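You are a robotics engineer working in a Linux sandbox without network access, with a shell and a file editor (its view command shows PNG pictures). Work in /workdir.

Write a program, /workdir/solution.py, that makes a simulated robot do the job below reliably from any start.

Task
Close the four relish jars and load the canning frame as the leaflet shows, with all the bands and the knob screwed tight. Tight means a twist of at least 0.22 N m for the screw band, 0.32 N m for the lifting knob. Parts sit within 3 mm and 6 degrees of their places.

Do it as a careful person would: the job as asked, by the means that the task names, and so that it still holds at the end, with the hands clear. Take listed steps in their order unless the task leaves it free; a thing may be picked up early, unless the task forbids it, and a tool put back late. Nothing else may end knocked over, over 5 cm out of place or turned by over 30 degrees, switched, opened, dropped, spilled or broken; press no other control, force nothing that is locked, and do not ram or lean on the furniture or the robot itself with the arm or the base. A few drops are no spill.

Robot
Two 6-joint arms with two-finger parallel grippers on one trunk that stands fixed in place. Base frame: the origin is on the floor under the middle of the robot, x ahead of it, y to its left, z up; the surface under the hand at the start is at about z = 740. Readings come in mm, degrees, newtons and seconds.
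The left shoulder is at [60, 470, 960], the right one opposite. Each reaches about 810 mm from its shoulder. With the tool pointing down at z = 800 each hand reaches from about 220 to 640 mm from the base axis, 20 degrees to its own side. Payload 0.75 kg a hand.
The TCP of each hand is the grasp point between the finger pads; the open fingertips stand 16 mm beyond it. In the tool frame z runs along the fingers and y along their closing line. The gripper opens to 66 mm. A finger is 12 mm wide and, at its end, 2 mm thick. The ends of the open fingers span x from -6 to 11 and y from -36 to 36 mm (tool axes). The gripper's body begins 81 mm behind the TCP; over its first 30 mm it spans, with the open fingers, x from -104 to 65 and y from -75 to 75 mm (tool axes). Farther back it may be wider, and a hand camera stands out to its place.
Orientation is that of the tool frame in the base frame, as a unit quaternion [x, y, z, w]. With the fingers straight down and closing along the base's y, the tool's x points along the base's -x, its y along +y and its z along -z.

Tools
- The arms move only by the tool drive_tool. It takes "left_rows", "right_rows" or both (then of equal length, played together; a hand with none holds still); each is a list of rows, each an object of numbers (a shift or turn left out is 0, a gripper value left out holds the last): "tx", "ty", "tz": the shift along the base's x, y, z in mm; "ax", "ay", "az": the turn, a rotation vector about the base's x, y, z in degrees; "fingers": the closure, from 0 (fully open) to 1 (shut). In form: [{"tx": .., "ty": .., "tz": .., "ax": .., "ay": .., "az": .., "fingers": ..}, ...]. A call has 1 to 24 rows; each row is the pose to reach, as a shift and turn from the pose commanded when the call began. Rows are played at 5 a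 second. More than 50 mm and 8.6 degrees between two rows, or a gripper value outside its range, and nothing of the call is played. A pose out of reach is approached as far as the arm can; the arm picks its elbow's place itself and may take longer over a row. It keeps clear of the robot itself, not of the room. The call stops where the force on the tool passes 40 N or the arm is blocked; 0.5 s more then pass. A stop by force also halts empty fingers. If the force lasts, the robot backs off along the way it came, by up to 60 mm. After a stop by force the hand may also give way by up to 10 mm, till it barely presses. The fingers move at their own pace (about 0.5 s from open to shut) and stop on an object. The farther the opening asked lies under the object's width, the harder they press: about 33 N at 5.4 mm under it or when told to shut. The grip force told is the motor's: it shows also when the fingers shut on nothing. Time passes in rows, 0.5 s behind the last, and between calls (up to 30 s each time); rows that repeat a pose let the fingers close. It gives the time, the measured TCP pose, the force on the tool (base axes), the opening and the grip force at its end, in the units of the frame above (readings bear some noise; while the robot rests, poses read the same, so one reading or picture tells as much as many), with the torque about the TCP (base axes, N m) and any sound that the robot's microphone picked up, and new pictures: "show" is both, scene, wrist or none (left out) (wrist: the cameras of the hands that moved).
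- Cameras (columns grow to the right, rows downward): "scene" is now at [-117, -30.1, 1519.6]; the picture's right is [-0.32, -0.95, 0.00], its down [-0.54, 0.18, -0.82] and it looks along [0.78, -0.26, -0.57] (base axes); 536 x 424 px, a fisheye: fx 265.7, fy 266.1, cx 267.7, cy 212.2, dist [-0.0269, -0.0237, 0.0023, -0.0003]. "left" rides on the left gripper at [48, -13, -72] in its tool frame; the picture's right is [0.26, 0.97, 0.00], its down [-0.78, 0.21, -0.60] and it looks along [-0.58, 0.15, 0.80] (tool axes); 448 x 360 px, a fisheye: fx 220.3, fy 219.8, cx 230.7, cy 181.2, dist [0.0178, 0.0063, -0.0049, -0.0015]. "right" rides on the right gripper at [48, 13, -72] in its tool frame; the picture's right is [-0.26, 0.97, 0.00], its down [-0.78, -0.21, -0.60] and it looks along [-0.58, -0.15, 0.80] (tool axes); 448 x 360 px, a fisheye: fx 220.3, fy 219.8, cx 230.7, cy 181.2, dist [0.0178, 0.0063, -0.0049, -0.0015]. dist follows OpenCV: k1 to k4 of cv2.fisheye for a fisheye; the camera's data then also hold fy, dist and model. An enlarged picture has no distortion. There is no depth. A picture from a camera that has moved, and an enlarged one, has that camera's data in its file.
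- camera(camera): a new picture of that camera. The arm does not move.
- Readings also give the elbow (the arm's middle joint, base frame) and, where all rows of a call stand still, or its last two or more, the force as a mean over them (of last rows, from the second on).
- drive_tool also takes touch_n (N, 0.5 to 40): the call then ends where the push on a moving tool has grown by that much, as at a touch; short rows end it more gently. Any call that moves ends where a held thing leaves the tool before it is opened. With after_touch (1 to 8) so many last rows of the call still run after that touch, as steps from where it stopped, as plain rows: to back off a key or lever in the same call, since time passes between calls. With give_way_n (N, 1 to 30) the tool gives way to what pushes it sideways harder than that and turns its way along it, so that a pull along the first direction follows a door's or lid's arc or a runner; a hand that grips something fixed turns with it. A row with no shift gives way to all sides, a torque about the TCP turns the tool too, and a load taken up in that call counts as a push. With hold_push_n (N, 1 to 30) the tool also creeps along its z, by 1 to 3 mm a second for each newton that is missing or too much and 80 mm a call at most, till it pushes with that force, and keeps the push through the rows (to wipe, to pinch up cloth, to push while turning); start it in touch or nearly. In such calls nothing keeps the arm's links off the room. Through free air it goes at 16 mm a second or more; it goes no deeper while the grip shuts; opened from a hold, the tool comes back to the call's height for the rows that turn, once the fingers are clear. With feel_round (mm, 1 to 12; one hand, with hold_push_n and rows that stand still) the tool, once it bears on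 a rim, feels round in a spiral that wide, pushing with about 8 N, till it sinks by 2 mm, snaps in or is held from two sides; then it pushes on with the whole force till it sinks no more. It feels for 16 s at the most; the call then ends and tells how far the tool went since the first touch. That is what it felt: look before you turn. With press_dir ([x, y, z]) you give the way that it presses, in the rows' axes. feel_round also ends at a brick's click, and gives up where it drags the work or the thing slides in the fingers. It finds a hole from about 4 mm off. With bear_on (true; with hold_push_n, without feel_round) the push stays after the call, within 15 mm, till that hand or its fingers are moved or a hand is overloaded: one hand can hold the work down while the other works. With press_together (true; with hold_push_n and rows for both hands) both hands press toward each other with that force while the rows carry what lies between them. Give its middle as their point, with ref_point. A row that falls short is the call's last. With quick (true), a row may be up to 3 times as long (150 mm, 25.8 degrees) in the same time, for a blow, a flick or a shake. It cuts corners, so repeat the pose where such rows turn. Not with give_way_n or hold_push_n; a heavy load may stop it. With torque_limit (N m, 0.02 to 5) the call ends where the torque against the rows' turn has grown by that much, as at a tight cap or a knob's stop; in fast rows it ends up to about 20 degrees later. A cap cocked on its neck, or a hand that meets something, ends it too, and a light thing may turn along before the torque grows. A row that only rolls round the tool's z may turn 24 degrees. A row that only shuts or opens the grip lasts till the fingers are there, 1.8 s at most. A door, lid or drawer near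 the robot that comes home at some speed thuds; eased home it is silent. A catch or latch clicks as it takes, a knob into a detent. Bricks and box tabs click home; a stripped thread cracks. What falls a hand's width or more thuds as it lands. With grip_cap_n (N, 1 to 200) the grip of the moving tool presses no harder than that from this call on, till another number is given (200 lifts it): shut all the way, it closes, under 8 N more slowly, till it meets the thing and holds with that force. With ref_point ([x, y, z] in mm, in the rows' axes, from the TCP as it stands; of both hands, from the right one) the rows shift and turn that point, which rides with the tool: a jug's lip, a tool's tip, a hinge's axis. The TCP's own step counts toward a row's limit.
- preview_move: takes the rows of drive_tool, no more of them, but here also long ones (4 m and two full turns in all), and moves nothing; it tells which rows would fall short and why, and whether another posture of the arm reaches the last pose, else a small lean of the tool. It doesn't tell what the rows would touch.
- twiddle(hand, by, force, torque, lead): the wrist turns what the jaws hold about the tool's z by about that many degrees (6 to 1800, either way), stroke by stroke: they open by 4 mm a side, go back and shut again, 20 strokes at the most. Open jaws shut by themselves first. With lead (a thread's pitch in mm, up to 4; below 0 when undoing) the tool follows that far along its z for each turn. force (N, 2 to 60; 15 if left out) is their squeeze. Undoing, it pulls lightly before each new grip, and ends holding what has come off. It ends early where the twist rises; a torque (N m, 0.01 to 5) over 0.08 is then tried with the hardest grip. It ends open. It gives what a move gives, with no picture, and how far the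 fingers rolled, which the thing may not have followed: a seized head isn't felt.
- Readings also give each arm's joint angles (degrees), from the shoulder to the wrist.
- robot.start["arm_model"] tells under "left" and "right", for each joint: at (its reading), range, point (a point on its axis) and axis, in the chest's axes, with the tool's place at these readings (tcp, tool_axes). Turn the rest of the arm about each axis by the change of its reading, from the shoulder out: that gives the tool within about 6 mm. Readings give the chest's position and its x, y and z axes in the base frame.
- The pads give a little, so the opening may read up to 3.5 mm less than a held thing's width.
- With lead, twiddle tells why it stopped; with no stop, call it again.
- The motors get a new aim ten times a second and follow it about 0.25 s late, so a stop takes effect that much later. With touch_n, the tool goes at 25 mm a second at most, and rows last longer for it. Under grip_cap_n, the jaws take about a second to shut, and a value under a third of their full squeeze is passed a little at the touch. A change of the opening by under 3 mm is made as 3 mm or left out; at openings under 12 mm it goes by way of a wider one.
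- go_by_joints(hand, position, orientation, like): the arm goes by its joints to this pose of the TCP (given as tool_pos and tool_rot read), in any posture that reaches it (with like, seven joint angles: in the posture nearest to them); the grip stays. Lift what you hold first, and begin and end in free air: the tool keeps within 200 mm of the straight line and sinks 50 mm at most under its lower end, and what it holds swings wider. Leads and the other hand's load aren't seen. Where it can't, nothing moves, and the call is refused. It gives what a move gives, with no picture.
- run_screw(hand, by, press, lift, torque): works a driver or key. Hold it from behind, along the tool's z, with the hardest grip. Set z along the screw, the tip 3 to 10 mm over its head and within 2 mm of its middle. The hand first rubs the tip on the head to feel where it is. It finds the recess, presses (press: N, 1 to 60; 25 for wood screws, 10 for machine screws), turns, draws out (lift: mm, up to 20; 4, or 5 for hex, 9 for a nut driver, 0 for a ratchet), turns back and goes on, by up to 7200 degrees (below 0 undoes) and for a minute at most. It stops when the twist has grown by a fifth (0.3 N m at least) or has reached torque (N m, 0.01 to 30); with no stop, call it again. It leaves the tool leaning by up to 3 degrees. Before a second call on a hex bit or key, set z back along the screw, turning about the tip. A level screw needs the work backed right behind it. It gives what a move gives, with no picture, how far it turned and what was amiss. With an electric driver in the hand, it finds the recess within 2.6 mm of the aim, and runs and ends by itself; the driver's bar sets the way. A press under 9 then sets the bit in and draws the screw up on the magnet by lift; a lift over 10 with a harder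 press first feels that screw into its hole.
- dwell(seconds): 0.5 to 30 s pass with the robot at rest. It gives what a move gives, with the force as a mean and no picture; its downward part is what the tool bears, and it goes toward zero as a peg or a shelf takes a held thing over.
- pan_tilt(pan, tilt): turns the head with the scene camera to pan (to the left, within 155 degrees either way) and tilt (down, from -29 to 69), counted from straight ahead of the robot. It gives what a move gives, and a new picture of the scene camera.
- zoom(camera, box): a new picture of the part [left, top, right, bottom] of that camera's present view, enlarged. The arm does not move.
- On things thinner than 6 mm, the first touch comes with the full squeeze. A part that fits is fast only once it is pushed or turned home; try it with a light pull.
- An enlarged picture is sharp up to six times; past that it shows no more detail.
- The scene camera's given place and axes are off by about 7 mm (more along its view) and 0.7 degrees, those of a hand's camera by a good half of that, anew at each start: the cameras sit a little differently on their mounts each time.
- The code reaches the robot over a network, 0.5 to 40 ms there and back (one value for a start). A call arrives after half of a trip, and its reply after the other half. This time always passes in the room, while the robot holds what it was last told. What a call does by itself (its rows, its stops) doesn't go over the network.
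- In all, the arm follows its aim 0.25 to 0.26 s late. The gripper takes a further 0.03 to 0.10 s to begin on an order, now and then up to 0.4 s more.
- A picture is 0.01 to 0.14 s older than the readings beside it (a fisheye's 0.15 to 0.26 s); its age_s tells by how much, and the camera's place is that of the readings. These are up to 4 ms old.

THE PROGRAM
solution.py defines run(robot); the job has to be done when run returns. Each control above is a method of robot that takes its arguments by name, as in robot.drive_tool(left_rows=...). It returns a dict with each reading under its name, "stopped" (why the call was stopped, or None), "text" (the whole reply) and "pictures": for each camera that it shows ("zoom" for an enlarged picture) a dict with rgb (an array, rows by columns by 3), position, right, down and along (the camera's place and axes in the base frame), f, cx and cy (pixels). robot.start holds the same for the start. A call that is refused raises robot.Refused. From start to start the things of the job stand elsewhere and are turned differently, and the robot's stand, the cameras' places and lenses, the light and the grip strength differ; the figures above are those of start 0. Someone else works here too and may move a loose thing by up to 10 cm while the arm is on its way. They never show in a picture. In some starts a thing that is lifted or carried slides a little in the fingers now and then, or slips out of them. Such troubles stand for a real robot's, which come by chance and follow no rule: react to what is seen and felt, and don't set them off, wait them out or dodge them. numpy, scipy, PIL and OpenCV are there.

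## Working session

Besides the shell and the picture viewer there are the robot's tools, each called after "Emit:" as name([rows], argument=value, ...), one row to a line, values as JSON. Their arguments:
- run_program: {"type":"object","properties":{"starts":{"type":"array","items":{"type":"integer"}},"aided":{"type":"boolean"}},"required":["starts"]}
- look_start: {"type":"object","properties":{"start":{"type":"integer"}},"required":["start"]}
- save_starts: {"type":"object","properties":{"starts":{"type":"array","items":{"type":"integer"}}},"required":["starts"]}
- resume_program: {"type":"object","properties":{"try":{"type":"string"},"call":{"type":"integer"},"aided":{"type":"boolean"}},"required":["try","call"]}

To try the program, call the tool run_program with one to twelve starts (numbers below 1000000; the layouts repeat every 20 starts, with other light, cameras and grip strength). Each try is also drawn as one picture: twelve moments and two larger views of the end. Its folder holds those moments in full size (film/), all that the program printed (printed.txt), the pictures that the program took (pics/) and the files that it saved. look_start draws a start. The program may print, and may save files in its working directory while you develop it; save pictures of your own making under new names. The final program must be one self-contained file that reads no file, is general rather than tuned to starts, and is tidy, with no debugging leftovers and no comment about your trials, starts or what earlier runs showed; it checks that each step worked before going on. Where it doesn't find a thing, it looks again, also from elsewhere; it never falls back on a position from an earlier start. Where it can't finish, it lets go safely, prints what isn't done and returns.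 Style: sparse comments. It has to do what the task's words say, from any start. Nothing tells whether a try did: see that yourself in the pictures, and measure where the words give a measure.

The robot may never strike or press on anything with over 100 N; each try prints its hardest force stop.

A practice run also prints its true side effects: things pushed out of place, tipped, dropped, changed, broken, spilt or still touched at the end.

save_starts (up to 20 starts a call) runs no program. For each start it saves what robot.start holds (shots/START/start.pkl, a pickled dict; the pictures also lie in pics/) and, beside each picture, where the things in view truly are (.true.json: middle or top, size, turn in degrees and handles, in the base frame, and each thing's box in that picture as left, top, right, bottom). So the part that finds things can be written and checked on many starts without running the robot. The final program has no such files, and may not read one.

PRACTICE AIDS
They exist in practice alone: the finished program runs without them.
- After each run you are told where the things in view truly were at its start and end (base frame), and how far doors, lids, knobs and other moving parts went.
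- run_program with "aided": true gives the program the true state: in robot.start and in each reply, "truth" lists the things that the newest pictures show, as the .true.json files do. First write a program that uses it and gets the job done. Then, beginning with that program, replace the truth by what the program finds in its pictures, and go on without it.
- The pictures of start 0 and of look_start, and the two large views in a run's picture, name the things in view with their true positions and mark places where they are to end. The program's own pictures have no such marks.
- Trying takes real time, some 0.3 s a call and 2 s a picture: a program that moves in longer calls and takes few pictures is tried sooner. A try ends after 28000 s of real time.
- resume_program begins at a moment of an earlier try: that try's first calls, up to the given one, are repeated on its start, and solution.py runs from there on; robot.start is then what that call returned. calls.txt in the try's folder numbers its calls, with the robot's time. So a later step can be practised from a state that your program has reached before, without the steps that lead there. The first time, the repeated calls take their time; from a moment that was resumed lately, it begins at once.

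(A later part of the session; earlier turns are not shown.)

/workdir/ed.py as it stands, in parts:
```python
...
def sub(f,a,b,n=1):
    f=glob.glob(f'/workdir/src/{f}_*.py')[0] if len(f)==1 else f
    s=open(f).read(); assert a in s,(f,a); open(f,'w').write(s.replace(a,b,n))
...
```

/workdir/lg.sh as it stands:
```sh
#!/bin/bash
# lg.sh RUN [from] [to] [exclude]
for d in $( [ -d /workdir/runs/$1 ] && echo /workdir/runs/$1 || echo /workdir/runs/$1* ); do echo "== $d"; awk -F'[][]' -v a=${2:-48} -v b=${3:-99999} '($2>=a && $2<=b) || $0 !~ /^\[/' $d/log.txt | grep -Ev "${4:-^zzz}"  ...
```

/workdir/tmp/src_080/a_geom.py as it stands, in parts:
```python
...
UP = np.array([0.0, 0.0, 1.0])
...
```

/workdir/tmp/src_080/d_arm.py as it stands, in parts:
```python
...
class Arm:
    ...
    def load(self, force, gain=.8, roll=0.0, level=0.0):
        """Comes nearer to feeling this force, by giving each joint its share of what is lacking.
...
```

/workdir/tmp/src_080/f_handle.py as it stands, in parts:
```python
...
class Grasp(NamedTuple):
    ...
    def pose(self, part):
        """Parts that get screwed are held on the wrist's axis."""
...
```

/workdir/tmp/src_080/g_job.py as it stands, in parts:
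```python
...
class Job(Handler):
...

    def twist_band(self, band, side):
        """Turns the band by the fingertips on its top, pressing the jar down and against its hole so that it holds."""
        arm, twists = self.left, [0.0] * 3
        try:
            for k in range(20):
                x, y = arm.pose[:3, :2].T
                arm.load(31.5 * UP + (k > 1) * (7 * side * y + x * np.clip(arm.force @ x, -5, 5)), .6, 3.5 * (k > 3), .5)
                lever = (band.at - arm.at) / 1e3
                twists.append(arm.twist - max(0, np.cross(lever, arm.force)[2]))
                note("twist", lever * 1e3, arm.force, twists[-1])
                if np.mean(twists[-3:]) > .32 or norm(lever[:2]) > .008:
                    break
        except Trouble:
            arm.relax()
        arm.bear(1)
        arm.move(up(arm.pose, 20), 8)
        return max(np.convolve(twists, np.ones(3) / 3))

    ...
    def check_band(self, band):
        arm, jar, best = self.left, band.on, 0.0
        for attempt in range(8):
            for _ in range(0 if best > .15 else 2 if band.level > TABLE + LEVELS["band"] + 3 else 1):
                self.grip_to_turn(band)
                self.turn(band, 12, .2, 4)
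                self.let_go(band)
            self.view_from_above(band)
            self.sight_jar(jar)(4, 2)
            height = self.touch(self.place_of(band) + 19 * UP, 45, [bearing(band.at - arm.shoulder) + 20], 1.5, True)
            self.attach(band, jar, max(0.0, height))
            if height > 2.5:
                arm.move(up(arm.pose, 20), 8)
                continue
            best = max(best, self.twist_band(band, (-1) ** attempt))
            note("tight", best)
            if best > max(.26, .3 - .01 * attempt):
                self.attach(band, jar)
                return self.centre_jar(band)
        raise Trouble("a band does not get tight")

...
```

Emit:
resume_program(try="080_start168", call=1266, aided=true)

```text
start 168: the program ran to its end; ended at 1964 s after 540 calls; force stops 5, the hardest at 42 N; side effects: none; picture: runs/081_start168/film.png
truly, at the start (base frame, mm): canning frame base middle [591.0, -68.0, 799.0], turned -86.0 degrees; jar spacer plate middle [576.0, 154.0, 765.0], turned -79.0 degrees; corn relish jar middle [487.0, 307.0, 778.0], turned 37.0 degrees; sealing ring middle [424.0, 157.0, 747.0], turned -89.0 degrees; jar lid middle [430.0, -292.0, 746.0], turned -80.0 degrees; corn relish jar middle [636.0, 338.0, 778.0], turned -53.0 degrees; sealing ring middle [427.0, 46.0, 750.0], turned -94.0 degrees; jar lid middle [485.0, -410.0, 746.0], turned 166.0 degrees; corn relish jar middle [733.0, 304.0, 778.0], turned 26.0 degrees; sealing ring middle [425.0, -41.0, 750.0], turned -90.0 degrees; jar lid middle [393.0, -395.0, 746.0], turned 54.0 degrees; corn relish jar middle [400.0, 301.0, 778.0], turned -172.0 degrees; sealing ring middle [405.0, -137.0, 746.0], turned -91.0 degrees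; jar lid middle [619.0, -577.0, 746.0], turned -69.0 degrees; hold-down cross middle [624.0, -258.0, 749.0], turned -83.0 degrees; screw band middle [503.0, -221.0, 749.0], turned 94.0 degrees
truly, at the end (base frame, mm): canning frame base middle [503.0, 291.0, 799.0], turned -90.0 degrees; jar spacer plate middle [503.0, 292.0, 771.0], turned -180.0 degrees; corn relish jar middle [463.0, 332.0, 784.0], turned 38.0 degrees; sealing ring middle [542.0, 252.0, 820.0], turned -119.0 degrees; jar lid middle [542.0, 252.0, 822.0], turned -68.0 degrees; corn relish jar middle [543.0, 253.0, 784.0], turned -173.0 degrees; sealing ring middle [463.0, 249.0, 820.0], turned 33.0 degrees; jar lid middle [463.0, 332.0, 822.0], turned -131.0 degrees; corn relish jar middle [545.0, 332.0, 784.0], turned 131.0 degrees; sealing ring middle [462.0, 332.0, 820.0], turned -82.0 degrees; jar lid middle [463.0, 249.0, 822.0], turned 160.0 degrees; corn relish jar middle [463.0, 250.0, 784.0], turned -126.0 degrees; sealing ring middle [545.0, 332.0, 820.0], turned -51.0 degrees; jar lid middle [544.0, 332.0, 822.0], turned 4.0 degrees; hold-down cross middle [624.0, -258.0, 749.0], turned -83.0 degrees; screw band middle [543.0, 253.0, 821.0], turned -36.0 degrees
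last None real 1119
```

```bash
cd /workdir && grep -E "RESULT|JAR|STOP" runs/081_start168/log.txt | cut -c1-140
```

```text
[1268] JAR 3.0  1.4/z822.0/t0 | band 0.0/z821.0/t0/a141
[1292] STOP stopped in row 1 (left hand): the force on the tool passed its limit at 40 N (the readings are from after the stop); the command
[1294] RESULT (45, -7, 31.5, 3.5, 0.6, 5, 20) best 0.264 last8 0.246 n 14 N 30.8±3.1 moved 4.3
[1296] JAR -12.0  1.4/z822.0/t0 | band 0.0/z821.0/t0/a140
[1334] RESULT (45, 4, 31.5, 3.5, 0.6, 5, 20) best 0.259 last8 0.236 n 20 N 31.3±2.8 moved 7.1
[1336] JAR -43.0  1.4/z822.0/t0 | band 0.0/z821.0/t0/a139
[1368] RESULT (45, -4, 31.5, 3.5, 0.6, 5, 20) best 0.289 last8 0.265 n 20 N 31.4±1.5 moved 6.0
[1370] JAR -88.0  0.0/z822.0/t0 | band 0.0/z821.0/t0/a138
[1402] RESULT (45, 2, 31.5, 3.5, 0.6, 5, 20) best 0.258 last8 0.224 n 20 N 31.1±2.3 moved 7.4
[1404] JAR -125.0  0.0/z822.0/t0 | band 0.0/z821.0/t0/a138
[1438] RESULT (45, -2, 31.5, 3.5, 0.6, 5, 20) best 0.255 last8 0.237 n 20 N 31.3±2.1 moved 5.1
[1440] JAR -170.0  0.0/z822.0/t0 | band 0.0/z821.0/t0/a137
[1478] RESULT (45, 0, 31.5, 3.5, 0.6, 5, 20) best 0.247 last8 0.226 n 20 N 31.8±2.9 moved 5.6
[1480] JAR 146.0  0.0/z822.0/t0 | band 0.0/z821.0/t0/a138
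[1511] RESULT (47, 4, 31.5, 3.5, 0.6, 5, 20) best 0.284 last8 0.229 n 20 N 31.5±2.7 moved 5.1
[1513] JAR 111.0  1.0/z822.0/t0 | band 0.0/z821.0/t0/a137
[1546] RESULT (47, -4, 31.5, 3.5, 0.6, 5, 20) best 0.259 last8 0.244 n 20 N 31.6±2.6 moved 3.4
[1548] JAR 62.0  1.0/z822.0/t0 | band 0.0/z821.0/t0/a137
[1566] STOP stopped in row 1 (left hand): the force on the tool passed its limit at 42 N (the readings are from after the stop); the command
[1568] RESULT (45, 4, 34, 3.5, 0.4, 5, 20) best 0.177 last8 0.063 n 8 N 33.5±1.2 moved 5.9
[1570] JAR 51.0  1.0/z822.0/t0 | band 0.0/z821.0/t0/a138
[1588] STOP stopped in row 1 (left hand): the force on the tool passed its limit at 40 N (the readings are from after the stop); the command
[1590] RESULT (45, -4, 34, 3.5, 0.4, 5, 20) best 0.246 last8 0.191 n 10 N 33.8±2.2 moved 2.8
[1592] JAR 33.0  1.0/z822.0/t0 | band 0.0/z821.0/t0/a138
[1630] RESULT (45, 4, 31.5, 3.5, 0.6, 1, 20) best 0.259 last8 0.203 n 20 N 31.2±2.9 moved 5.3
[1632] JAR -12.0  1.0/z822.0/t0 | band 0.0/z821.0/t0/a138
[1662] STOP stopped in row 1 (left hand): the force on the tool passed its limit at 40 N (the readings are from after the stop); the command
[1664] RESULT (45, -4, 31.5, 3.5, 0.6, 1, 20) best 0.269 last8 0.220 n 14 N 30.9±3.6 moved 4.0
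[1666] JAR -40.0  1.0/z822.0/t0 | band 0.0/z821.0/t0/a137
[1707] RESULT (45, 4, 31.5, 2, 0.6, 5, 24) best 0.261 last8 0.245 n 24 N 31.8±2.8 moved 9.3
[1709] JAR -57.0  0.0/z822.0/t0 | band 0.0/z821.0/t0/a137
[1748] RESULT (45, -4, 31.5, 2, 0.6, 5, 24) best 0.292 last8 0.276 n 24 N 31.6±2.2 moved 5.9
[1750] JAR -85.0  1.0/z822.0/t0 | band 0.0/z821.0/t0/a137
[1776] RESULT (45, 4, 31.5, 7, 0.6, 5, 14) best 0.187 last8 0.158 n 14 N 31.2±2.6 moved 11.6
[1778] JAR -110.0  0.0/z822.0/t0 | band 0.0/z821.0/t0/a137
[1806] RESULT (45, -4, 31.5, 7, 0.6, 5, 14) best 0.266 last8 0.241 n 14 N 31.7±2.1 moved 5.0
```

```bash
cd /workdir && cat > tmp/e1.py <<'EOF'
from ed import *
sub('g','''    def twist_band(self, band, side):''','''    def twist_band(self, band, shove):''')
sub('g','''            for k in range(20):
                x, y = arm.pose[:3, :2].T
                arm.load(31.5 * UP + (k > 1) * (7 * side * y + x * np.clip(arm.force @ x, -5, 5)), .6, 3.5 * (k > 3), .5)
''','''            for k in range(24):
                x, y = arm.pose[:3, :2].T
                aside = shove * y + x * np.clip(arm.force @ x, -5, 5)
                arm.load(31.5 * UP + (k > 1) * aside, .6, (k > 3) * (3 if abs(shove) > 5 else 2), .5)
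''')
sub('g','''        for attempt in range(8):
            for _ in range(0 if best''','''        for attempt, shove in enumerate((-7, -4, 7, -4, 4, -5, 5, -4)):
            for _ in range(0 if best''')
sub('g','self.twist_band(band, (-1) ** attempt)','self.twist_band(band, shove)')
sub('g','max(.26, .3 - .01 * attempt)','max(.25, .3 - .012 * attempt)')
EOF
PYTHONPATH=. python tmp/e1.py; grep -H TROUBLE runs/080_start*/log.txt | cut -c1-190; cat src/f_handle.py
```

```text
runs/080_start160/log.txt:[416] TROUBLE the fingers missed the ring ['place_ring', 'fetch', 'take', 'close_on']
runs/080_start160/log.txt:[555] TROUBLE stopped in row 4 (left hand): the force on the tool passed its limit at 40 N (the readings are from after the stop); the commanded pose is now the mea
runs/080_start160/log.txt:[582] TROUBLE the ring is not where it was ['place_ring', 'fetch', 'take', 'close_on', '<lambda>', 'look']
runs/080_start161/log.txt:[122] TROUBLE the plate does not sit as it should ['check_plate', 'detach']
runs/080_start161/log.txt:[456] TROUBLE stopped in row 1 (left hand): the force on the tool passed its limit at 40 N (the readings are from after the stop); the commanded pose is now the mea
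runs/080_start161/log.txt:[616] TROUBLE the fingers met something above the ring ['place_ring', 'fetch', 'take', 'close_on']
runs/080_start161/log.txt:[638] TROUBLE the fingers met something above the ring ['place_ring', 'fetch', 'take', 'close_on']
runs/080_start161/log.txt:[660] TROUBLE the fingers met something above the ring ['place_ring', 'fetch', 'take', 'close_on']
runs/080_start161/log.txt:[840] TROUBLE stopped in row 4 (left hand): the held thing left the tool; the commanded pose is now the measured one ['check_lid', 'pinch', 'set_fingers', 'nudge', 
runs/080_start161/log.txt:[947] TROUBLE stopped in row 4 (left hand): the held thing left the tool; the commanded pose is now the measured one ['check_lid', 'pinch', 'set_fingers', 'nudge', 
runs/080_start161/log.txt:[996] TROUBLE the lid does not sit as it should ['check_lid', 'detach']
runs/080_start162/log.txt:[81] TROUBLE the plate can't be placed as it is held ['place_plate', 'bring']
runs/080_start163/log.txt:[118] TROUBLE the plate can't be placed as it is held ['place_plate', 'bring']
runs/080_start163/log.txt:[179] TROUBLE the plate does not sit as it should ['check_plate', 'detach']
runs/080_start163/log.txt:[246] TROUBLE stopped in row 24 (left hand): the held thing left the tool; the commanded pose is now the measured one ['place_jar', 'drag', 'move', 'follow', 'follo
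runs/080_start163/log.txt:[393] TROUBLE the jar does not sit as it should ['check_jar', 'confirm', 'detach']
runs/080_start163/log.txt:[565] TROUBLE stopped in row 5 (left hand): the held thing left the tool; the commanded pose is now the measured one ['place_ring', 'bring', 'sight_from', 'travel',
runs/080_start164/log.txt:[186] TROUBLE the jar is not where it was ['place_jar', 'fetch', 'take', 'close_on', '<lambda>', 'look']
runs/080_start165/log.txt:[630] TROUBLE the lid is not where it was ['place_lid', 'fetch', 'take', 'close_on', '<lambda>', 'look']
runs/080_start168/log.txt:[592] TROUBLE stopped in row 17 (left hand): the held thing left the tool; the commanded pose is now the measured one ['place_ring', 'bring', 'sight_from', 'travel'
runs/080_start168/log.txt:[2192] TROUBLE the fingers met something above the cross ['place_cross', 'fetch', 'take', 'close_on']
runs/080_start172/log.txt:[219] TROUBLE the jar is not where it was ['place_jar', 'fetch', 'take', 'close_on', '<lambda>', 'look']
runs/080_start172/log.txt:[323] TROUBLE the base is not where it was ['place_ring', 'drag', 'look_at_frame', 'look']


# ---------------------------------------------------------------- taking, carrying and setting down

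class Hold(NamedTuple):
    height: float
    depth: float
    opening: float
    gap: float

    def fits(self, gap):
        return abs(gap - self.gap) < min(2.6, .47 * self.gap)


# Where the pads meet a part, how far along the fingers that is, and the opening before and after.
HOLDS = {"base": Hold(102, 10, 34, 7), "plate": Hold(39, 11, 40, 19), "jar": Hold(49, 11, 66, 55),
         "ring": Hold(2, 14.5, 22, 3), "lid": Hold(10, 13, 58, 45.5), "band": Hold(12, 10, 65, 52),
         "cross": Hold(13.5, 10, 42, 23), "knob": Hold(16, 11, 50, 35)}
FACINGS = np.arange(-180, 180, 15)
LEANS = (0, 10, 15, 20, 25, 30, 35, 40, 45, 50)
CRUISE = TABLE + 148
PACE = 13.0
JAWS = lattice((-2.5, -5, 16), (9, 5, 20), 4)


def on_edge(part):
    return part.kind == "ring" and tilt_of(part.pose) > 40


class Grasp(NamedTuple):
    facing: float
    lean: float = 0.0
    roll: float = 0.0
    around: float = 0.0

    def point(self, part):
        """What comes between the pads. A ring is taken by its wall, so far round."""
        return apply(part.pose, HOLDS[part.kind].height * UP + 21.6 * (part.kind == "ring") * heading(self.around))

    def pose(self, part):
        """Parts that get screwed are held on the wrist's axis."""
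        R, x = pointing(self.facing, self.lean, self.roll), 3.0
        if part.kind == "ring":
            x -= np.clip(18 * R[2, 0], -5, 5)
        elif part.kind in ("band", "knob") and not self.lean:
            x = 0.0
        T = frame(self.point(part) - R @ (x, 0, HOLDS[part.kind].depth), R)
        return up(T, part.fallen * max(0, TABLE + 1 - apply(T, [(-2.5, 0, 16), (9, 0, 16)])[:, 2].min()))


def grasps(part, lean):
    """The ways to take a part at a lean, in sets that hold it alike.

    The fingers close square to the axis of a tipped part, and also along that of a ring on its edge."""
    axis, around = part.pose[:3, 2], lambda direction: bearing(direction @ part.pose[:3, :3])
    seen = {facing: axis @ pointing(facing, lean) for facing in (FACINGS if lean else [0])}
    if part.fallen and part.kind != "ring" and abs(axis[2]) < .995:
        return [[Grasp(facing, lean, bearing(a) + roll)] for facing, a in seen.items() for roll in (0, 180)]
    sets = [[Grasp(facing, lean, roll, around(heading(facing + side))) for facing in FACINGS]
            for roll in ((0, 180) if lean else (0,)) for side in ((-90, 90) if part.kind == "ring" else (0,))]
    if on_edge(part):
        edgewise = [[Grasp(facing, lean, bearing(a) + roll + skew, around(UP) + turn) for facing, a in seen.items()
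                     for roll in (90, -90) for skew in (0, -15, 15) if abs(a[2]) < .65]
                    for turn in (-85, -60, -30, 0, 30, 60, 85)]
        return edgewise + sets * int(axis[2] > .45)
    return [[g] for alike in sets for g in alike] if part.kind in SQUARE else sets


def opening_for(part):
    return 13 if on_edge(part) else HOLDS[part.kind].opening


class Carry(NamedTuple):
    """A part, how it lies in the hand, and the tool's pose from which it is carried."""
    part: Part
    grip: np.ndarray
    origin: np.ndarray

    @property
    def points(self):
        return np.vstack([hand_points(HOLDS[self.part.kind].opening), apply(self.grip, self.part.bulk.points)])

    @property
    def stance(self):
        """The frame in the hand that is set down level: the part's own, unless the hand would have to lean too far.

        In that case a jar is laid on its side, and anything else is left to tip over onto its underside."""
        pose = self.origin @ self.grip
        if self.part.kind == "ring" and tilt_of(pose) < 35:
            return inv(self.origin) @ upright(pose, pose[2, 3])
        if tilt_of(self.grip) > 114:
            return self.grip
        angle = tilt_of(self.grip) + 90 if self.part.kind == "jar" else 130
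        return frame(self.grip[:3, 3], rot(angle * unit(np.cross(UP, self.grip[:3, 2]))))


def placings(grip, point, yaw=None):
    """The tool's poses with the held part standing at a point."""
    return [standing(*point, turn) @ inv(grip) for turn in (FACINGS if yaw is None else yaw + np.arange(0, 360, 90))]


class Handler(Bench):
    def room(self, T, points, enough=10.0, load=None):
        """How clear of everything but the load these points on the tool stay on their way down to a pose."""
        P, others = apply(T, points), [p for p in self.parts if p is not load]
        if P[:, 2].min() < TABLE - 2:
            return min(0.0, P[:, 2].min() - TABLE + 3)
        return min(clearance(P + height * UP, others, enough) for height in (0, 12, 35))

    def aloft(self, arm, T, points):
        """The pose over this one at which the points pass over everything on the table."""
        return arm.drawn_in(up(T, max(0, CRUISE - apply(T, points)[:, 2].min())))

    def route(self, arm, origin, T, points, load=None):
        """A way across the table from over one pose to over another; a jar stays level on it."""
        start, end = self.aloft(arm, origin, points), self.aloft(arm, T, points)
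        middle = (start[:3, 3] + end[:3, 3]) / 2
        routes = [[], [up(start, 70), up(end, 70)]]
        routes += [[frame(middle + (-back, 0, rise), X[:3, :3])] for back in (0, 70) for rise in (0, 70)
                   for X in (start, end)]
        for stops in routes + [[self.ready(arm)]] * (load is None or load.kind != "jar"):
            stops = [start, *stops, end]
            way = [X for a, b in zip(stops, stops[1:]) for X in arm.path(a, b, 25 if load else 40)]
            if self.passable(arm, way, points):
                return way
        return None

    def best(self, arm, poses, points, extra=0.0, slack=0.0, carry=None):
        """The cost and the index of the pose that is easiest to reach and has room; after setbacks the choice varies."""
        costs = np.array([arm.strain(T, slack) for T in poses]) + extra
        costs += np.clip(self.unrest - 1, 0, 3) * self.dice.random(len(poses))
        if carry:
            costs += [norm(offset(T, carry.origin)[3:]) / 500 for T in poses]
        best = np.inf, None
        for k in np.argsort(costs):
            T = poses[k]
            if costs[k] >= best[0]:
                break
            if self.passable(arm, [arm.drawn_in(up(T, 60)), self.aloft(arm, T, points)], points, 8):
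                room = self.room(T, points, load=carry.part if carry else arm.held)
                cost = costs[k] + 10 / room - 1 if room > 1.5 else np.inf
                if carry and cost < best[0]:
                    way = self.route(arm, carry.origin, T, carry.points, carry.part)
                    cost += roundabout(np.array([X[:3, 3] for X in way])) / 60 if way else np.inf
                if cost < best[0]:
                    best = cost, k
        return best

    def hindrance(self, spots):
        """How far the frame would have to stay from where the left hand works best, with a jar on each spot."""
        base = self.one("base")
        way = np.linspace(base.at, self.left.shoulder * (1, 1, 0) + 475 * heading(-16) + TABLE * UP, 12)
        blocked = np.abs((spots[:, None] - way) @ base.pose[:3, :2]).max(2) < 130
        return np.max(blocked * np.linalg.norm(way - way[-1], axis=1), 1)

    def free_spots(self, part, steepest=0, farthest=np.inf):
        """Places for a part, each with what it costs the left hand to get on from there, the cheapest first."""
        low, high = self.top
        spots = lattice((*low + 60, TABLE), (*high - 60, TABLE), 18)
        reach = np.linalg.norm((spots - self.left.shoulder)[:, :2], axis=1)
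        lean = np.maximum(reach - 558, 0) / 4
        costs = np.linalg.norm(spots - part.at, axis=1) / 150 + (lean / 15) ** 2 + 4 * (lean > steepest)
        costs[(reach < 330) | (reach > farthest)] = np.inf
        if part.kind == "jar":
            costs += self.hindrance(spots) / 40
        disc = np.vstack([circle(r, z, n=r)[0] for r in (8, 20, 32, 44) for z in (5, 20)])
        others, found = [p for p in self.parts if p is not part], []
        for k in np.argsort(costs)[:np.isfinite(costs).sum()]:
            if all(norm(spots[k] - other) > 24 for _, other in found) and clearance(disc + spots[k], others, 3) > 2:
                found.append((costs[k], spots[k]))
        return found

    def staging(self, arm, carry, spots, slack=0.0):
        """The cost and the tool's pose for setting a part down on one of the spots."""
        (part, grip, _), stance, (low, high) = carry, carry.stance, self.top
        on_top = lambda P: np.all((P[:, :2] > low + 10) & (P[:, :2] < high - 10))
        best, lowest = (np.inf, None), apply(inv(stance), carry.points)[:, 2].min()
        fall = apply(inv(stance) @ grip, part.bulk.points)[:, 2].min() - lowest
        for price, spot in spots if fall < 5 + 20 * slack else ():
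            if price < best[0] and norm((spot - arm.shoulder)[:2]) < 590 + 200 * norm(stance[2, :2]):
                poses = [T for T in placings(stance, spot - lowest * UP) if on_top(apply(T @ grip, part.bulk.points))]
                # A jar that has to lie is easiest to stand up with its mouth toward the left shoulder.
                outward, axes = heading(bearing(spot - self.left.shoulder)), [T[:3, :3] @ grip[:3, 2] for T in poses]
                averted = [8 * (part.kind == "jar") * (norm(axis[:2]) + axis @ outward) for axis in axes]
                cost, k = self.best(arm, poses, carry.points, averted, slack, carry)
                if cost + price < best[0]:
                    best = cost + price, poses[k]
        return best

    def plan(self, part, arms, steepest, then):
        """The cheapest arm and grasp, where then(arm, carry) prices what is to follow."""
        hold, best = HOLDS[part.kind], (np.inf, None, None)
        most_slant = 66 if part.kind in SQUARE else 142

        def hampered(T):
            on_rail = part.kind == "ring" and clearance(apply(T, JAWS), self.of("rails"), 1) < .5
            hidden = on_edge(part) and apply(inv(T), part.middle)[0] < 0
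            cramped = part.fallen and self.room(T, hand_points(hold.gap + 5), load=part) < 1.5
            return 3 * on_rail + 8 * hidden + 10 * cramped

        for lean in (lean for lean in LEANS if lean <= steepest):
            price = (lean / 15) ** 2
            for arm in arms:
                for alike in grasps(part, lean) if price < best[0] else ():
                    poses = [g.pose(part) for g in alike]
                    cost, k = self.best(arm, poses, hand_points(opening_for(part)), [hampered(T) for T in poses])
                    if cost + price < best[0]:
                        T = poses[k]
                        pose = upright(part.pose, part.at[2]) if part.kind == "ring" else part.pose
                        slant = 180 - tilt_of(inv(T) @ pose)
                        cost += (max(lean, slant) / 15) ** 2
                        if slant < most_slant and cost < best[0]:
                            cost += then(arm, Carry(part, inv(T) @ pose, T))
                            best = min(best, (cost, arm, alike[k]), key=lambda choice: choice[0])
        return best[1:]

    def track(self, arm, start, end):
        """A line between two spots on which the load has bare table under it as far as can be."""
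        low, high = self.top
        spots = lattice((*low, TABLE), (*high, TABLE), 10)[:, :2]
        tree, reach = KDTree(spots), np.linalg.norm(spots - arm.shoulder[:2], axis=1)
        first, last = ends = tree.query([start, end])[1]
        costs = 1 + 30 * ((reach > max(570, *reach[ends])) | (reach < min(300, *reach[ends])))
        costs += 4 * np.any((spots < low + 55) | (spots > high - (135, 55)), 1)
        for part in (p for p in self.parts if p is not arm.held):
< truncated lines 249-253 >
...csr_matrix((np.linalg.norm(spots[a] - spots[b], axis=1) * (costs[a] + costs[b]), (a, b)), (tree.n,) * 2)
        onward, stops = dijkstra(links, False, last, True)[1], [first]
        while stops[-1] != last:
            stops.append(onward[stops[-1]])
        return np.vstack([start, spots[stops[2:-2]], end])

    def detour(self, arm, T):
        """The way to a pose with the load led along its track."""
        under = lambda X: (X @ arm.grip)[:2, 3]
        track = self.track(arm, under(arm.pose), under(T))
        way = arm.path(arm.pose, T, PACE * (norm(offset(T, arm.pose)[:3]) + 1) / (mileage(track)[-1] + 1))
        return [frame((*spot - under(X), 0)) @ X for X, spot in zip(way, resampled(track, len(way)))]

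    def skim(self, arm, way, T, points):
        """Brings a way down as far as the things under it allow, so that a load that slips does not fall far."""
        others, low = [p for p in self.parts if p is not arm.held], []
        room = lambda X: clearance(apply(up(X, -8), points), others, 12)
        for over in (arm.pose, *way):
            heights = np.arange(TABLE + 26, CRUISE + 6, 6) - apply(over, points)[:, 2].min()
            poses = [arm.drawn_in(up(over, height)) for height in heights]
            by_leaflet = clearance(apply(up(poses[0], 12), points), self.of("rails"), 12)
            enough = min(room(poses[-1]), max(7, by_leaflet)) - 1
            low.append(next((X for X in poses if arm.passes([X]) and room(X) > enough), poses[-1]))
        spots = np.array([X[:3, 3] for X in (arm.pose, *low, T)])
        slope = lambda X: np.max(spots[:, 2] - 1.5 * np.linalg.norm((spots - X[:3, 3])[:, :2], axis=1)) - X[2, 3]
        stops = [arm.pose] + [arm.drawn_in(up(X, slope(X))) for X in low] + [T]
        return [X for a, b in zip(stops, stops[1:]) if norm(offset(b, a)) > 1 or b is T for X in line(a, b, 1.3 * PACE, 8)]

    def way_to(self, arm, T, points):
        """Up, across and down to a pose; with a load, low over the table."""
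        self.use(arm)
        if arm.held:
            way = self.skim(arm, self.detour(arm, T), T, points)
            if self.passable(arm, way, points):
                return way
        way = self.route(arm, arm.pose, T, points, arm.held)
        if not way:
            raise Trouble(f"the {arm.side} arm has no way there")
        if arm.held and self.passable(arm, skimmed := self.skim(arm, way, T, points), points):
            return skimmed
        rise = self.aloft(arm, arm.pose, points)[2, 3] - arm.pose[2, 3]
        return arm.path(arm.pose, up(arm.pose, rise), 18) * int(rise > 2) + way + arm.path(way[-1], T, 22)

    def travel(self, arm, T, opening=None):
        way = self.way_to(arm, T, arm.points(max(arm.gap, opening or 0)))
        arm.follow(way, fingers=None if opening is None else 1 - opening / 66)

    def retire(self, arm):
        if not arm.parked:
            self.travel(arm, self.ready(arm))

    def park(self, arm):
        if self.parts and not arm.parked and norm(arm.pose[:3, 3] - self.ready(arm)[:3, 3]) > 30:
            self.retire(arm)
        super().park(arm)

    def peer(self, point, radius):
        """Pictures of what lies round a point, taken from above on three sides of it."""
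        arm, views = min(self.arms, key=lambda a: norm((point - a.shoulder)[:2]) - 60 * a.sign), []
        for turn in 100, 0, -100:
            facing = bearing(point - arm.shoulder) + turn
            for back in 0, 60, 120:
                spot = point * (1, 1, 0) + 50 * heading(facing + 180) - back * heading(facing - turn)
                T = arm.drawn_in(frame(spot + (TABLE + 185) * UP, pointing(facing)))
                if self.passable(arm, [T], hand_points(66), 15):
                    self.travel(arm, T, 66)
                    views.append(arm.hide_fingers(arm.picture(point, radius), 66))
                    break
        return views

    def hunt(self, kind, near=None):
        """Searches for a part that may have fallen: round where it was last, then wherever the head sees the like."""

        def suspects():
            if near is not None:
                yield near
            tiles, (low, high) = self.survey(()), self.top
            matches = [any_posture(tiles, kind, spot, self.parts) for spot in lattice((*low + 110, 0), (*high - 110, 0), 230)]
            yield from (part.middle for share, part in sorted(matches, key=lambda m: -m[0])[:3] if share > .45)

        for spot in suspects():
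            views = self.peer(spot * (1, 1, 0) + (TABLE + 35) * UP, 110 + .6 * SHAPES[kind].radius)
            share, part = any_posture(views, kind, spot, self.parts)
            note("hunt", kind, spot, share, part, views)
            if share > (.6 if kind == "jar" else .7):
                part.level, part.fallen = part.at[2], True
                if kind == "ring" and tilt_of(part.pose) > 90:
                    part.pose = part.pose @ frame(4 * UP, rot((180, 0, 0)))
                if tilt_of(part.pose) < 3 and part.at[2] < TABLE + 3:
                    part = Part(kind, upright(part.pose, TABLE))
                self.parts.append(part)
                return part
        return None

    def feel_table(self, arm):
        """Touches the table on a free spot, to learn how far the fingertips reach beyond the camera."""
        low, high = self.top
        spots = lattice((*low + 30, TABLE), (*high - 30, TABLE), 15)
        spots = spots[np.argsort(np.abs(np.linalg.norm((spots - arm.shoulder)[:, :2], axis=1) - 460))]
        for spot in spots[:400]:
            T = frame(spot + 16 * UP, pointing(bearing(spot - arm.shoulder)))
            if self.room(up(T, 2), hand_points(20), 25) > 18 and self.best(arm, [up(T, 2)], hand_points(20))[1] == 0:
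                self.travel(arm, up(T, 18), 20)
                if not arm.lower(spot - 7 * UP, 2, 2.2) and arm.at[2] < TABLE + 6:
                    note("table", arm.side, arm.at - spot, arm.force)
                    arm.errors[[8, 11]] -= arm.at[2] - TABLE
                    arm.pose = arm.true_pose(arm.q, arm.errors)
                return

    def close_on(self, arm, part, grasp, sight):
        """Brings the fingers round a part, guided by two looks, and shuts them."""
        hold, opening = HOLDS[part.kind], opening_for(part)
        self.travel(arm, up(grasp.pose(part), 62), opening)
        sight(16)
        arm.move(up(grasp.pose(part), 22), 12)
        sight(0)
        if self.room(grasp.pose(part), hand_points(opening)) < -1.5:
            raise Trouble(f"there is no room for the fingers at the {part.kind}")
        point = apply(grasp.pose(part), arm.tip)
        arm.settle(point + 22 * UP, 1.0, 6)
        arm.lower(point, 3, 3)
        note("at grasp", part.kind, grasp, arm.at - point, arm.force)
        if arm.at[2] > point[2] + 3:
            raise Trouble(f"the fingers met something above the {part.kind}")
        grip = inv(arm.pose) @ part.pose
        grip[1, 3] -= apply(inv(arm.pose), grasp.point(part))[1]
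        arm.set_fingers(0, 4)
        if not (hold.fits(arm.gap) or part.fallen and 0 < arm.gap - hold.gap < 3.5):
            arm.set_fingers(opening)
            raise Trouble(f"the fingers missed the {part.kind}")
        return grip

    def draw_clear(self, arm, part, grip):
        """Moves a part off the frame's side, where it might catch under the plate."""
        points = apply(arm.pose, np.vstack([hand_points(round(arm.gap)), apply(grip, part.bulk.points)]))
        room = lambda shift: clearance(points + shift, [p for p in self.stack(self.one("base")) if p is not part], 4)
        shift = max((9 * heading(a) + 4 * UP for a in range(0, 360, 30)), key=room)
        if room(shift) > room(4 * UP) + 2:
            arm.move(frame(shift) @ arm.pose, 4)

    def take(self, arm, part, grasp):
        """Lifts a part; tells whether it lies well in the fingers."""
        try:
            grip = self.close_on(arm, part, grasp, lambda half: self.look(arm, part, half, 3 + half / 4))
        except Trouble:
            self.doubt(part)
            raise
        if part.fallen:
            self.draw_clear(arm, part, grip)
        arm.move(up(arm.pose, 28), 8)
        arm.held, arm.grip, part.on, part.level, part.fallen = part, grip, None, TABLE, False
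        return self.check_grip(arm) < 4.5 and tilt_of(part.pose) < 5

    def release(self, arm, opening=None):
        part = arm.held
        part.pose = arm.pose @ arm.grip
        arm.set_fingers(opening or HOLDS[part.kind].opening)
        arm.held = None

    def set_down(self, arm, spots=()):
        """Stands the held part on one of these spots, or on any that is free."""
        part = arm.held
        part.pose = arm.pose @ arm.grip
        _, T = self.staging(arm, Carry(part, arm.grip, arm.pose), [*spots, *self.free_spots(part)], .5)
        if T is None:
            raise Trouble(f"there is no free spot for the {part.kind}")
        self.travel(arm, up(T, 30))
        point = apply(T, arm.tip)
        arm.lower(point - 7 * UP, 3, 2.5)
        note("set down", part.kind, arm.at - point, arm.force)
        arm.bear(1)
        self.release(arm)
        part.fallen, part.pose = tilt_of(part.pose) > 60, upright(part.pose, TABLE)
        arm.move(up(arm.pose, 30), 10)
        if part.fallen:
            self.lose(part)
            raise Trouble(f"the {part.kind} had to be set down on its side")

    def fetch(self, parts, seat, above=0, yaw=None, steepest=0, entry=0):
        """Gets one of the parts into the left hand so that it can be placed; if need be by way of free spots."""

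        def placing(arm, carry):
            poses = placings(carry.grip, seat() + above * UP, yaw)
            too_high = [np.inf if arm.strain(up(T, entry), .2) == np.inf else 0 for T in poses]
            return self.best(arm, poses, hand_points(HOLDS[carry.part.kind].opening), too_high, carry=carry)[0]

        for _ in range(6):
            for part in parts:
                tipped = part.fallen and tilt_of(part.pose) > 5
                arm, grasp = (None, None) if tipped else self.plan(part, [self.left], steepest, placing)
                direct, spots = arm is not None, []
                if not direct:
                    nearer = np.clip(norm((part.at - self.left.shoulder)[:2]) - 30, 558, 700)
                    spots = self.free_spots(part, steepest, nearer)
                    arm, grasp = self.plan(part, self.arms, 50, lambda arm, carry: self.staging(arm, carry, spots)[0])
                if arm:
                    break
            else:
                self.doubt(part)
                raise Trouble(f"the {part.kind} is out of reach")
            note("fetch", part.kind, part.at, arm.side, direct, grasp)
            if self.take(arm, part, grasp) and direct:
                return part
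            self.set_down(arm, spots)
            parts = [part]
            if part.kind == "jar":
                self.drag(40)
        raise Trouble(f"the {part.kind} could not be taken level")

    def drag_plan(self, gain):
        """Arm, grasp and the shifts by which the frame gets nearer to where the left hand works best."""
        base = self.one("base")
        others = [p for p in self.parts if p not in self.stack(base)]
        outline = apply(base.pose, np.vstack([P for z in (4, 12) for P, _ in square(86, z)]))
        sweep = circle(192, TABLE + 175)[0]
        low, high = self.top
        rings = [] if self.loose("jar") else self.loose("ring")
        fallen = [p for p in others if p.fallen]
        away = lambda part, spot: np.abs((part.middle - spot) @ base.pose[:3, :2]).max()
        if any(away(p, base.at) < 85 for p in fallen) or any(p.on for p in self.of("cross")):
            return None

        def cost(spot):
            reach = norm((spot - self.left.shoulder)[:2])
            cramped = max(0, -clearance(sweep + spot * (1, 1, 0), self.of("rails"), 1))
            crowded = sum(max(0, 150 - away(p, spot)) for p in rings) + sum(2 * max(0, 170 - away(p, spot)) for p in fallen)
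            return max(0, reach - 475) + 3 * max(0, 430 - reach) + cramped + crowded + .15 * max(0, 330 - spot[1])

        def leg(a, b):
            return [a + (b - a) * t for t in np.linspace(1, 0, int(norm(b - a) / 12) + 2)]

        shifts = square_grid(270, 10)
        corners = outline[:, :2].min(0), outline[:, :2].max(0)
        shifts = shifts[np.all((corners[0] + shifts[:, :2] > low + 15) & (corners[1] + shifts[:, :2] < high - 15), 1)]
        costs = np.array([cost(base.at + s) + .05 * norm(s) for s in shifts])
        margin = min(9, clearance(outline, others, 10) - 1)
        points = hand_points(HOLDS["base"].opening)
        for k in np.argsort(costs):
            if costs[k] > cost(base.at) - gain:
                break
            if clearance(outline + shifts[k], others, 13) < 12:
                continue
            for via in np.array([(0, 0, 0), (30, 0, 0), (60, 0, 0), (60, 60, 0)]):
                way = leg(via, shifts[k]) + leg(0 * via, via)
                if all(clearance(outline + s, others, 13) > margin for s in way):
                    break
            else:
                continue
            for lean in LEANS + (55,):
                for arm in self.arms:
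                    alike = [g for each in grasps(base, lean) for g in each]
                    poses = [g.pose(base) for g in alike]
                    extra = [max(arm.strain(frame(s) @ T) for s in (shifts[k], (via + shifts[k]) / 2, via)) for T in poses]
                    _, n = self.best(arm, poses, points, extra)
                    if n is not None and all(clearance(apply(frame(s) @ poses[n], points), others, 6) > 5 for s in way):
                        return arm, alike[n], [via, shifts[k]][not via.any():]
        return None

    def look_at_frame(self, arm, half, aside=None):
        base = self.one("base")
        self.look(arm, base, half, aside or 3 + half / 4, base.at + 60 * UP, 130)

    def drag(self, gain=35):
        """Slides the frame by its post."""
        plan, base = self.drag_plan(gain), self.one("base")
        if plan is None:
            return False
        arm, grasp, shifts = plan
        note("drag", base.at, shifts[-1], arm.side, grasp, shifts)
        origin = base.at
        self.close_on(arm, base, grasp, lambda half: self.look_at_frame(arm, half))
        start, held = arm.at, frame((origin - base.at) * (1, 1, 0)) @ arm.pose
        try:
            for shift in shifts:
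                arm.move(frame(shift) @ held, 5)
                note("dragged", arm.at - apply(frame(shift) @ held, arm.tip), arm.force)
                arm.settle(apply(frame(shift) @ held, arm.tip), 4, 6, 4)
                note("dragged", arm.at - apply(frame(shift) @ held, arm.tip), arm.force)
        finally:
            self.shift(base, frame((arm.at - start) * (1, 1, 0)))
        arm.relax()
        arm.set_fingers(HOLDS["base"].opening)
        arm.move(up(arm.pose, 50), 15)
        self.look_at_frame(arm, 16)
        return True
```

```bash
cd /workdir && ./lg.sh 080_start161 440 1000 'JUDGE|^ |peck|home' | cut -c1-170 | awk -F'[][]' '($2>=445&&$2<=460)||($2>=595&&$2<=700)||($2>=815&&$2<=850)||($2>=930&&$2<=1000)'
```

```text
[446] m ring 0.88 [-0.1 -0.1 2.9 2.6] err [4. 3.1 1.9] tilt 3/3
[446] m ring 0.88 [-0.1 -0.1 2.9 2.6] err [4. 3.1 1.9] tilt 3/3
[446] sits ring [-0.3 -0.7 1.2] [-0.4 -2.9]
[456] STOP stopped in row 1 (left hand): the force on the tool passed its limit at 40 N (the readings are from after the stop); the commanded pose is now the md one None
[456] TEXT stopped in row 1 (left hand): the force on the tool passed its limit at 40 N (the readings are from after the stop); the commanded pose is now the md one
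[456] TROUBLE stopped in row 1 (left hand): the force on the tool passed its limit at 40 N (the readings are from after the stop); the commanded pose is now the md one ['
[599] pinch [0. 0. 0.6] 46.6
[603] m ring 0.84 [0.4 0.1 1.6 -0.8] err [4.6 4.4 1.6] tilt 1/0
[603] m ring 0.89 [-0.1 -0.1 -0.5 -0.5] err [4.6 4.4 1.6] tilt 1/0
[603] sits ring [-0.4 0.3 0.2] [0.8 0.4]
[603] CHECKPOINT ring3 clock 727.4 real 940
[603] fetch ring [432.4 -136. 743.8] right False G(30,10,0,-59.33413451157883)
[608] m ring 0.98 [-0.3 0.1 0.9 -0. ] err [6.1 -0.4 -0.3] tilt 12/12
[610] m ring 0.99 [-0.1 -0.2 0.5 0. ] err [6. -0.5 0.2] tilt 13/12
[616] at grasp ring G(30,10,0,-59.33413451157883) [0.6 0.6 5.7] [-5.1 -4.7 12.9]
[616] TROUBLE the fingers met something above the ring ['place_ring', 'fetch', 'take', 'close_on']
[623] stock [1, 4, 4, 1, 3, 1, 4, 1]
[630] HUNT ring [432. -136.5 747.2] 1.0 [431.3 -136.1 744.9] tilt 12 err [5.4 -0.6 -0.1] tilt 12/12
[630] fetch ring [431.3 -136.1 744.9] right False G(45,15,0,-27.834317740775592)
[632] m ring 0.97 [-0.3 0.3 0.2 -0. ] err [6.2 -0.3 0.1] tilt 12/12
[634] m ring 1.00 [0.1 0. 0. -0. ] err [6.3 -0.2 0.1] tilt 13/12
[638] at grasp ring G(45,15,0,-27.834317740775592) [-1. -0.5 5. ] [-14.7 -11.8 16. ]
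[638] TROUBLE the fingers met something above the ring ['place_ring', 'fetch', 'take', 'close_on']
[645] stock [1, 4, 4, 1, 3, 1, 4, 1]
[652] HUNT ring [432.3 -136.2 747.1] 1.0 [431.3 -136.2 744.7] tilt 12 err [5.3 -0.6 -0.4] tilt 12/12
[652] fetch ring [431.3 -136.2 744.7] right False G(30,15,0,-63.42015631726849)
[654] m ring 0.98 [-0.2 0.1 -0.3 -0. ] err [6.2 -0.5 -0.7] tilt 12/12
[656] m ring 0.99 [0.2 0.2 0.7 -0. ] err [6.4 -0.3 -0. ] tilt 12/12
[660] at grasp ring G(30,15,0,-63.42015631726849) [1.3 1. 5.9] [-1.3 -2.2 9. ]
[660] TROUBLE the fingers met something above the ring ['place_ring', 'fetch', 'take', 'close_on']
[667] stock [1, 4, 4, 1, 3, 1, 4, 1]
[674] HUNT ring [432.4 -136.3 747. ] 1.0 [431.3 -136.3 744.7] tilt 12 err [5.3 -0.7 -0.3] tilt 12/12
[674] fetch ring [431.3 -136.3 744.7] right False G(-30,15,0,-124.45322887777017)
[676] m ring 0.99 [0.7 -0.5 -1.7 -0. ] err [6. -1.2 -2. ] tilt 12/12
[678] m ring 1.00 [0.7 0.7 2. -0. ] err [6.7 -0.5 -0. ] tilt 12/12
[685] at grasp ring G(-30,15,0,-124.45322887777017) [-0.4 -0.8 -0. ] [-1.5 -1.9 0.6]
[688] grip ring 1.00 [-1.1 0.7 -1.4 0. ] err [6.5 -0.2 0.7] tilt 11/11 [8.7 21.7 13.7]
[688] grip ring 1.00 [-1.2 0.7 -1.4 0. ] err [6.4 -0.2 0.7] tilt 11/11 [8.7 21.7 13.6]
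[694] set down ring [2.1 2.9 0.5] [-2.1 -1.5 4.6]
[697] fetch ring [498.3 -14.6 740. ] left False G(-60,25,0,149.81124518239037)
[821] lid down [3. 0.5 7.2] [-0.3 1.3 8.5]
[826] m lid 0.99 [2.1 -0.2 6.2 4. ] err [4.2 3.6 3.2] tilt 4/9
[826] m lid 0.98 [0.5 -0.6 6.2 3.7] err [4.2 3.6 3.2] tilt 4/9
[826] sits lid [2.5 -0.6 4.6] [-3.6 2.7]
[840] STOP stopped in row 4 (left hand): the held thing left the tool; the commanded pose is now the md one None
[840] TEXT stopped in row 4 (left hand): the held thing left the tool; the commanded pose is now the md one
[840] TROUBLE stopped in row 4 (left hand): the held thing left the tool; the commanded pose is now the md one ['check_lid', 'pinch', 'set_fingers', 'nudge', 'drive', 'dr
[848] stock [1, 4, 4, 1, 4, 1, 4, 1]
[947] STOP stopped in row 4 (left hand): the held thing left the tool; the commanded pose is now the md one None
[947] TEXT stopped in row 4 (left hand): the held thing left the tool; the commanded pose is now the md one
[947] TROUBLE stopped in row 4 (left hand): the held thing left the tool; the commanded pose is now the md one ['check_lid', 'pinch', 'set_fingers', 'nudge', 'drive', 'dr
[955] stock [1, 4, 4, 1, 4, 1, 4, 1]
[958] m lid 0.99 [-1. -0.6 4. -0.9] err [3.7 3.8 2. ] tilt 2/5
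[958] m lid 0.97 [-0.1 0.1 -0.2 0.7] err [3.7 3.9 2.1] tilt 2/5
[958] sits lid [-0.9 -0.4 3.3] [-2. 0.1]
[970] touch [0.9 0.1 4.2] [0.3 0.3 5.6]
[973] m lid 0.98 [0.2 -0.3 4.4 -1.9] err [4.9 3.9 2.4] tilt 3/5
[973] m lid 0.98 [0.1 0.2 1.1 -0. ] err [4.9 3.9 2.4] tilt 3/5
[973] sits lid [-0.9 -0.4 3.5] [-2.9 -0.2]
[978] touch [1.7 0.6 3.7] [1.1 0.7 15. ]
[981] m lid 0.97 [-1.5 -0.5 4.6 2.1] err [4.3 3.9 2.6] tilt 2/5
[981] m lid 0.96 [-0.5 0. 1.2 2.6] err [4.4 3.9 2.6] tilt 2/5
[981] sits lid [-1.1 -0.3 3.5] [-2.2 -0.4]
[986] touch [0.5 0.4 4.2] [-1.8 1. 5.5]
[989] m lid 0.96 [-0.5 -0.2 4.7 -1.5] err [4.9 4. 2.7] tilt 2/5
[989] m lid 0.97 [-0.4 0. 1. 0.2] err [4.9 4. 2.6] tilt 3/5
[989] sits lid [-1. -0.4 3.9] [-2.6 0.3]
[995] touch [0.9 0.2 4.1] [1. 0.9 5.4]
[996] TROUBLE the lid does not sit as it should ['check_lid', 'detach']
```

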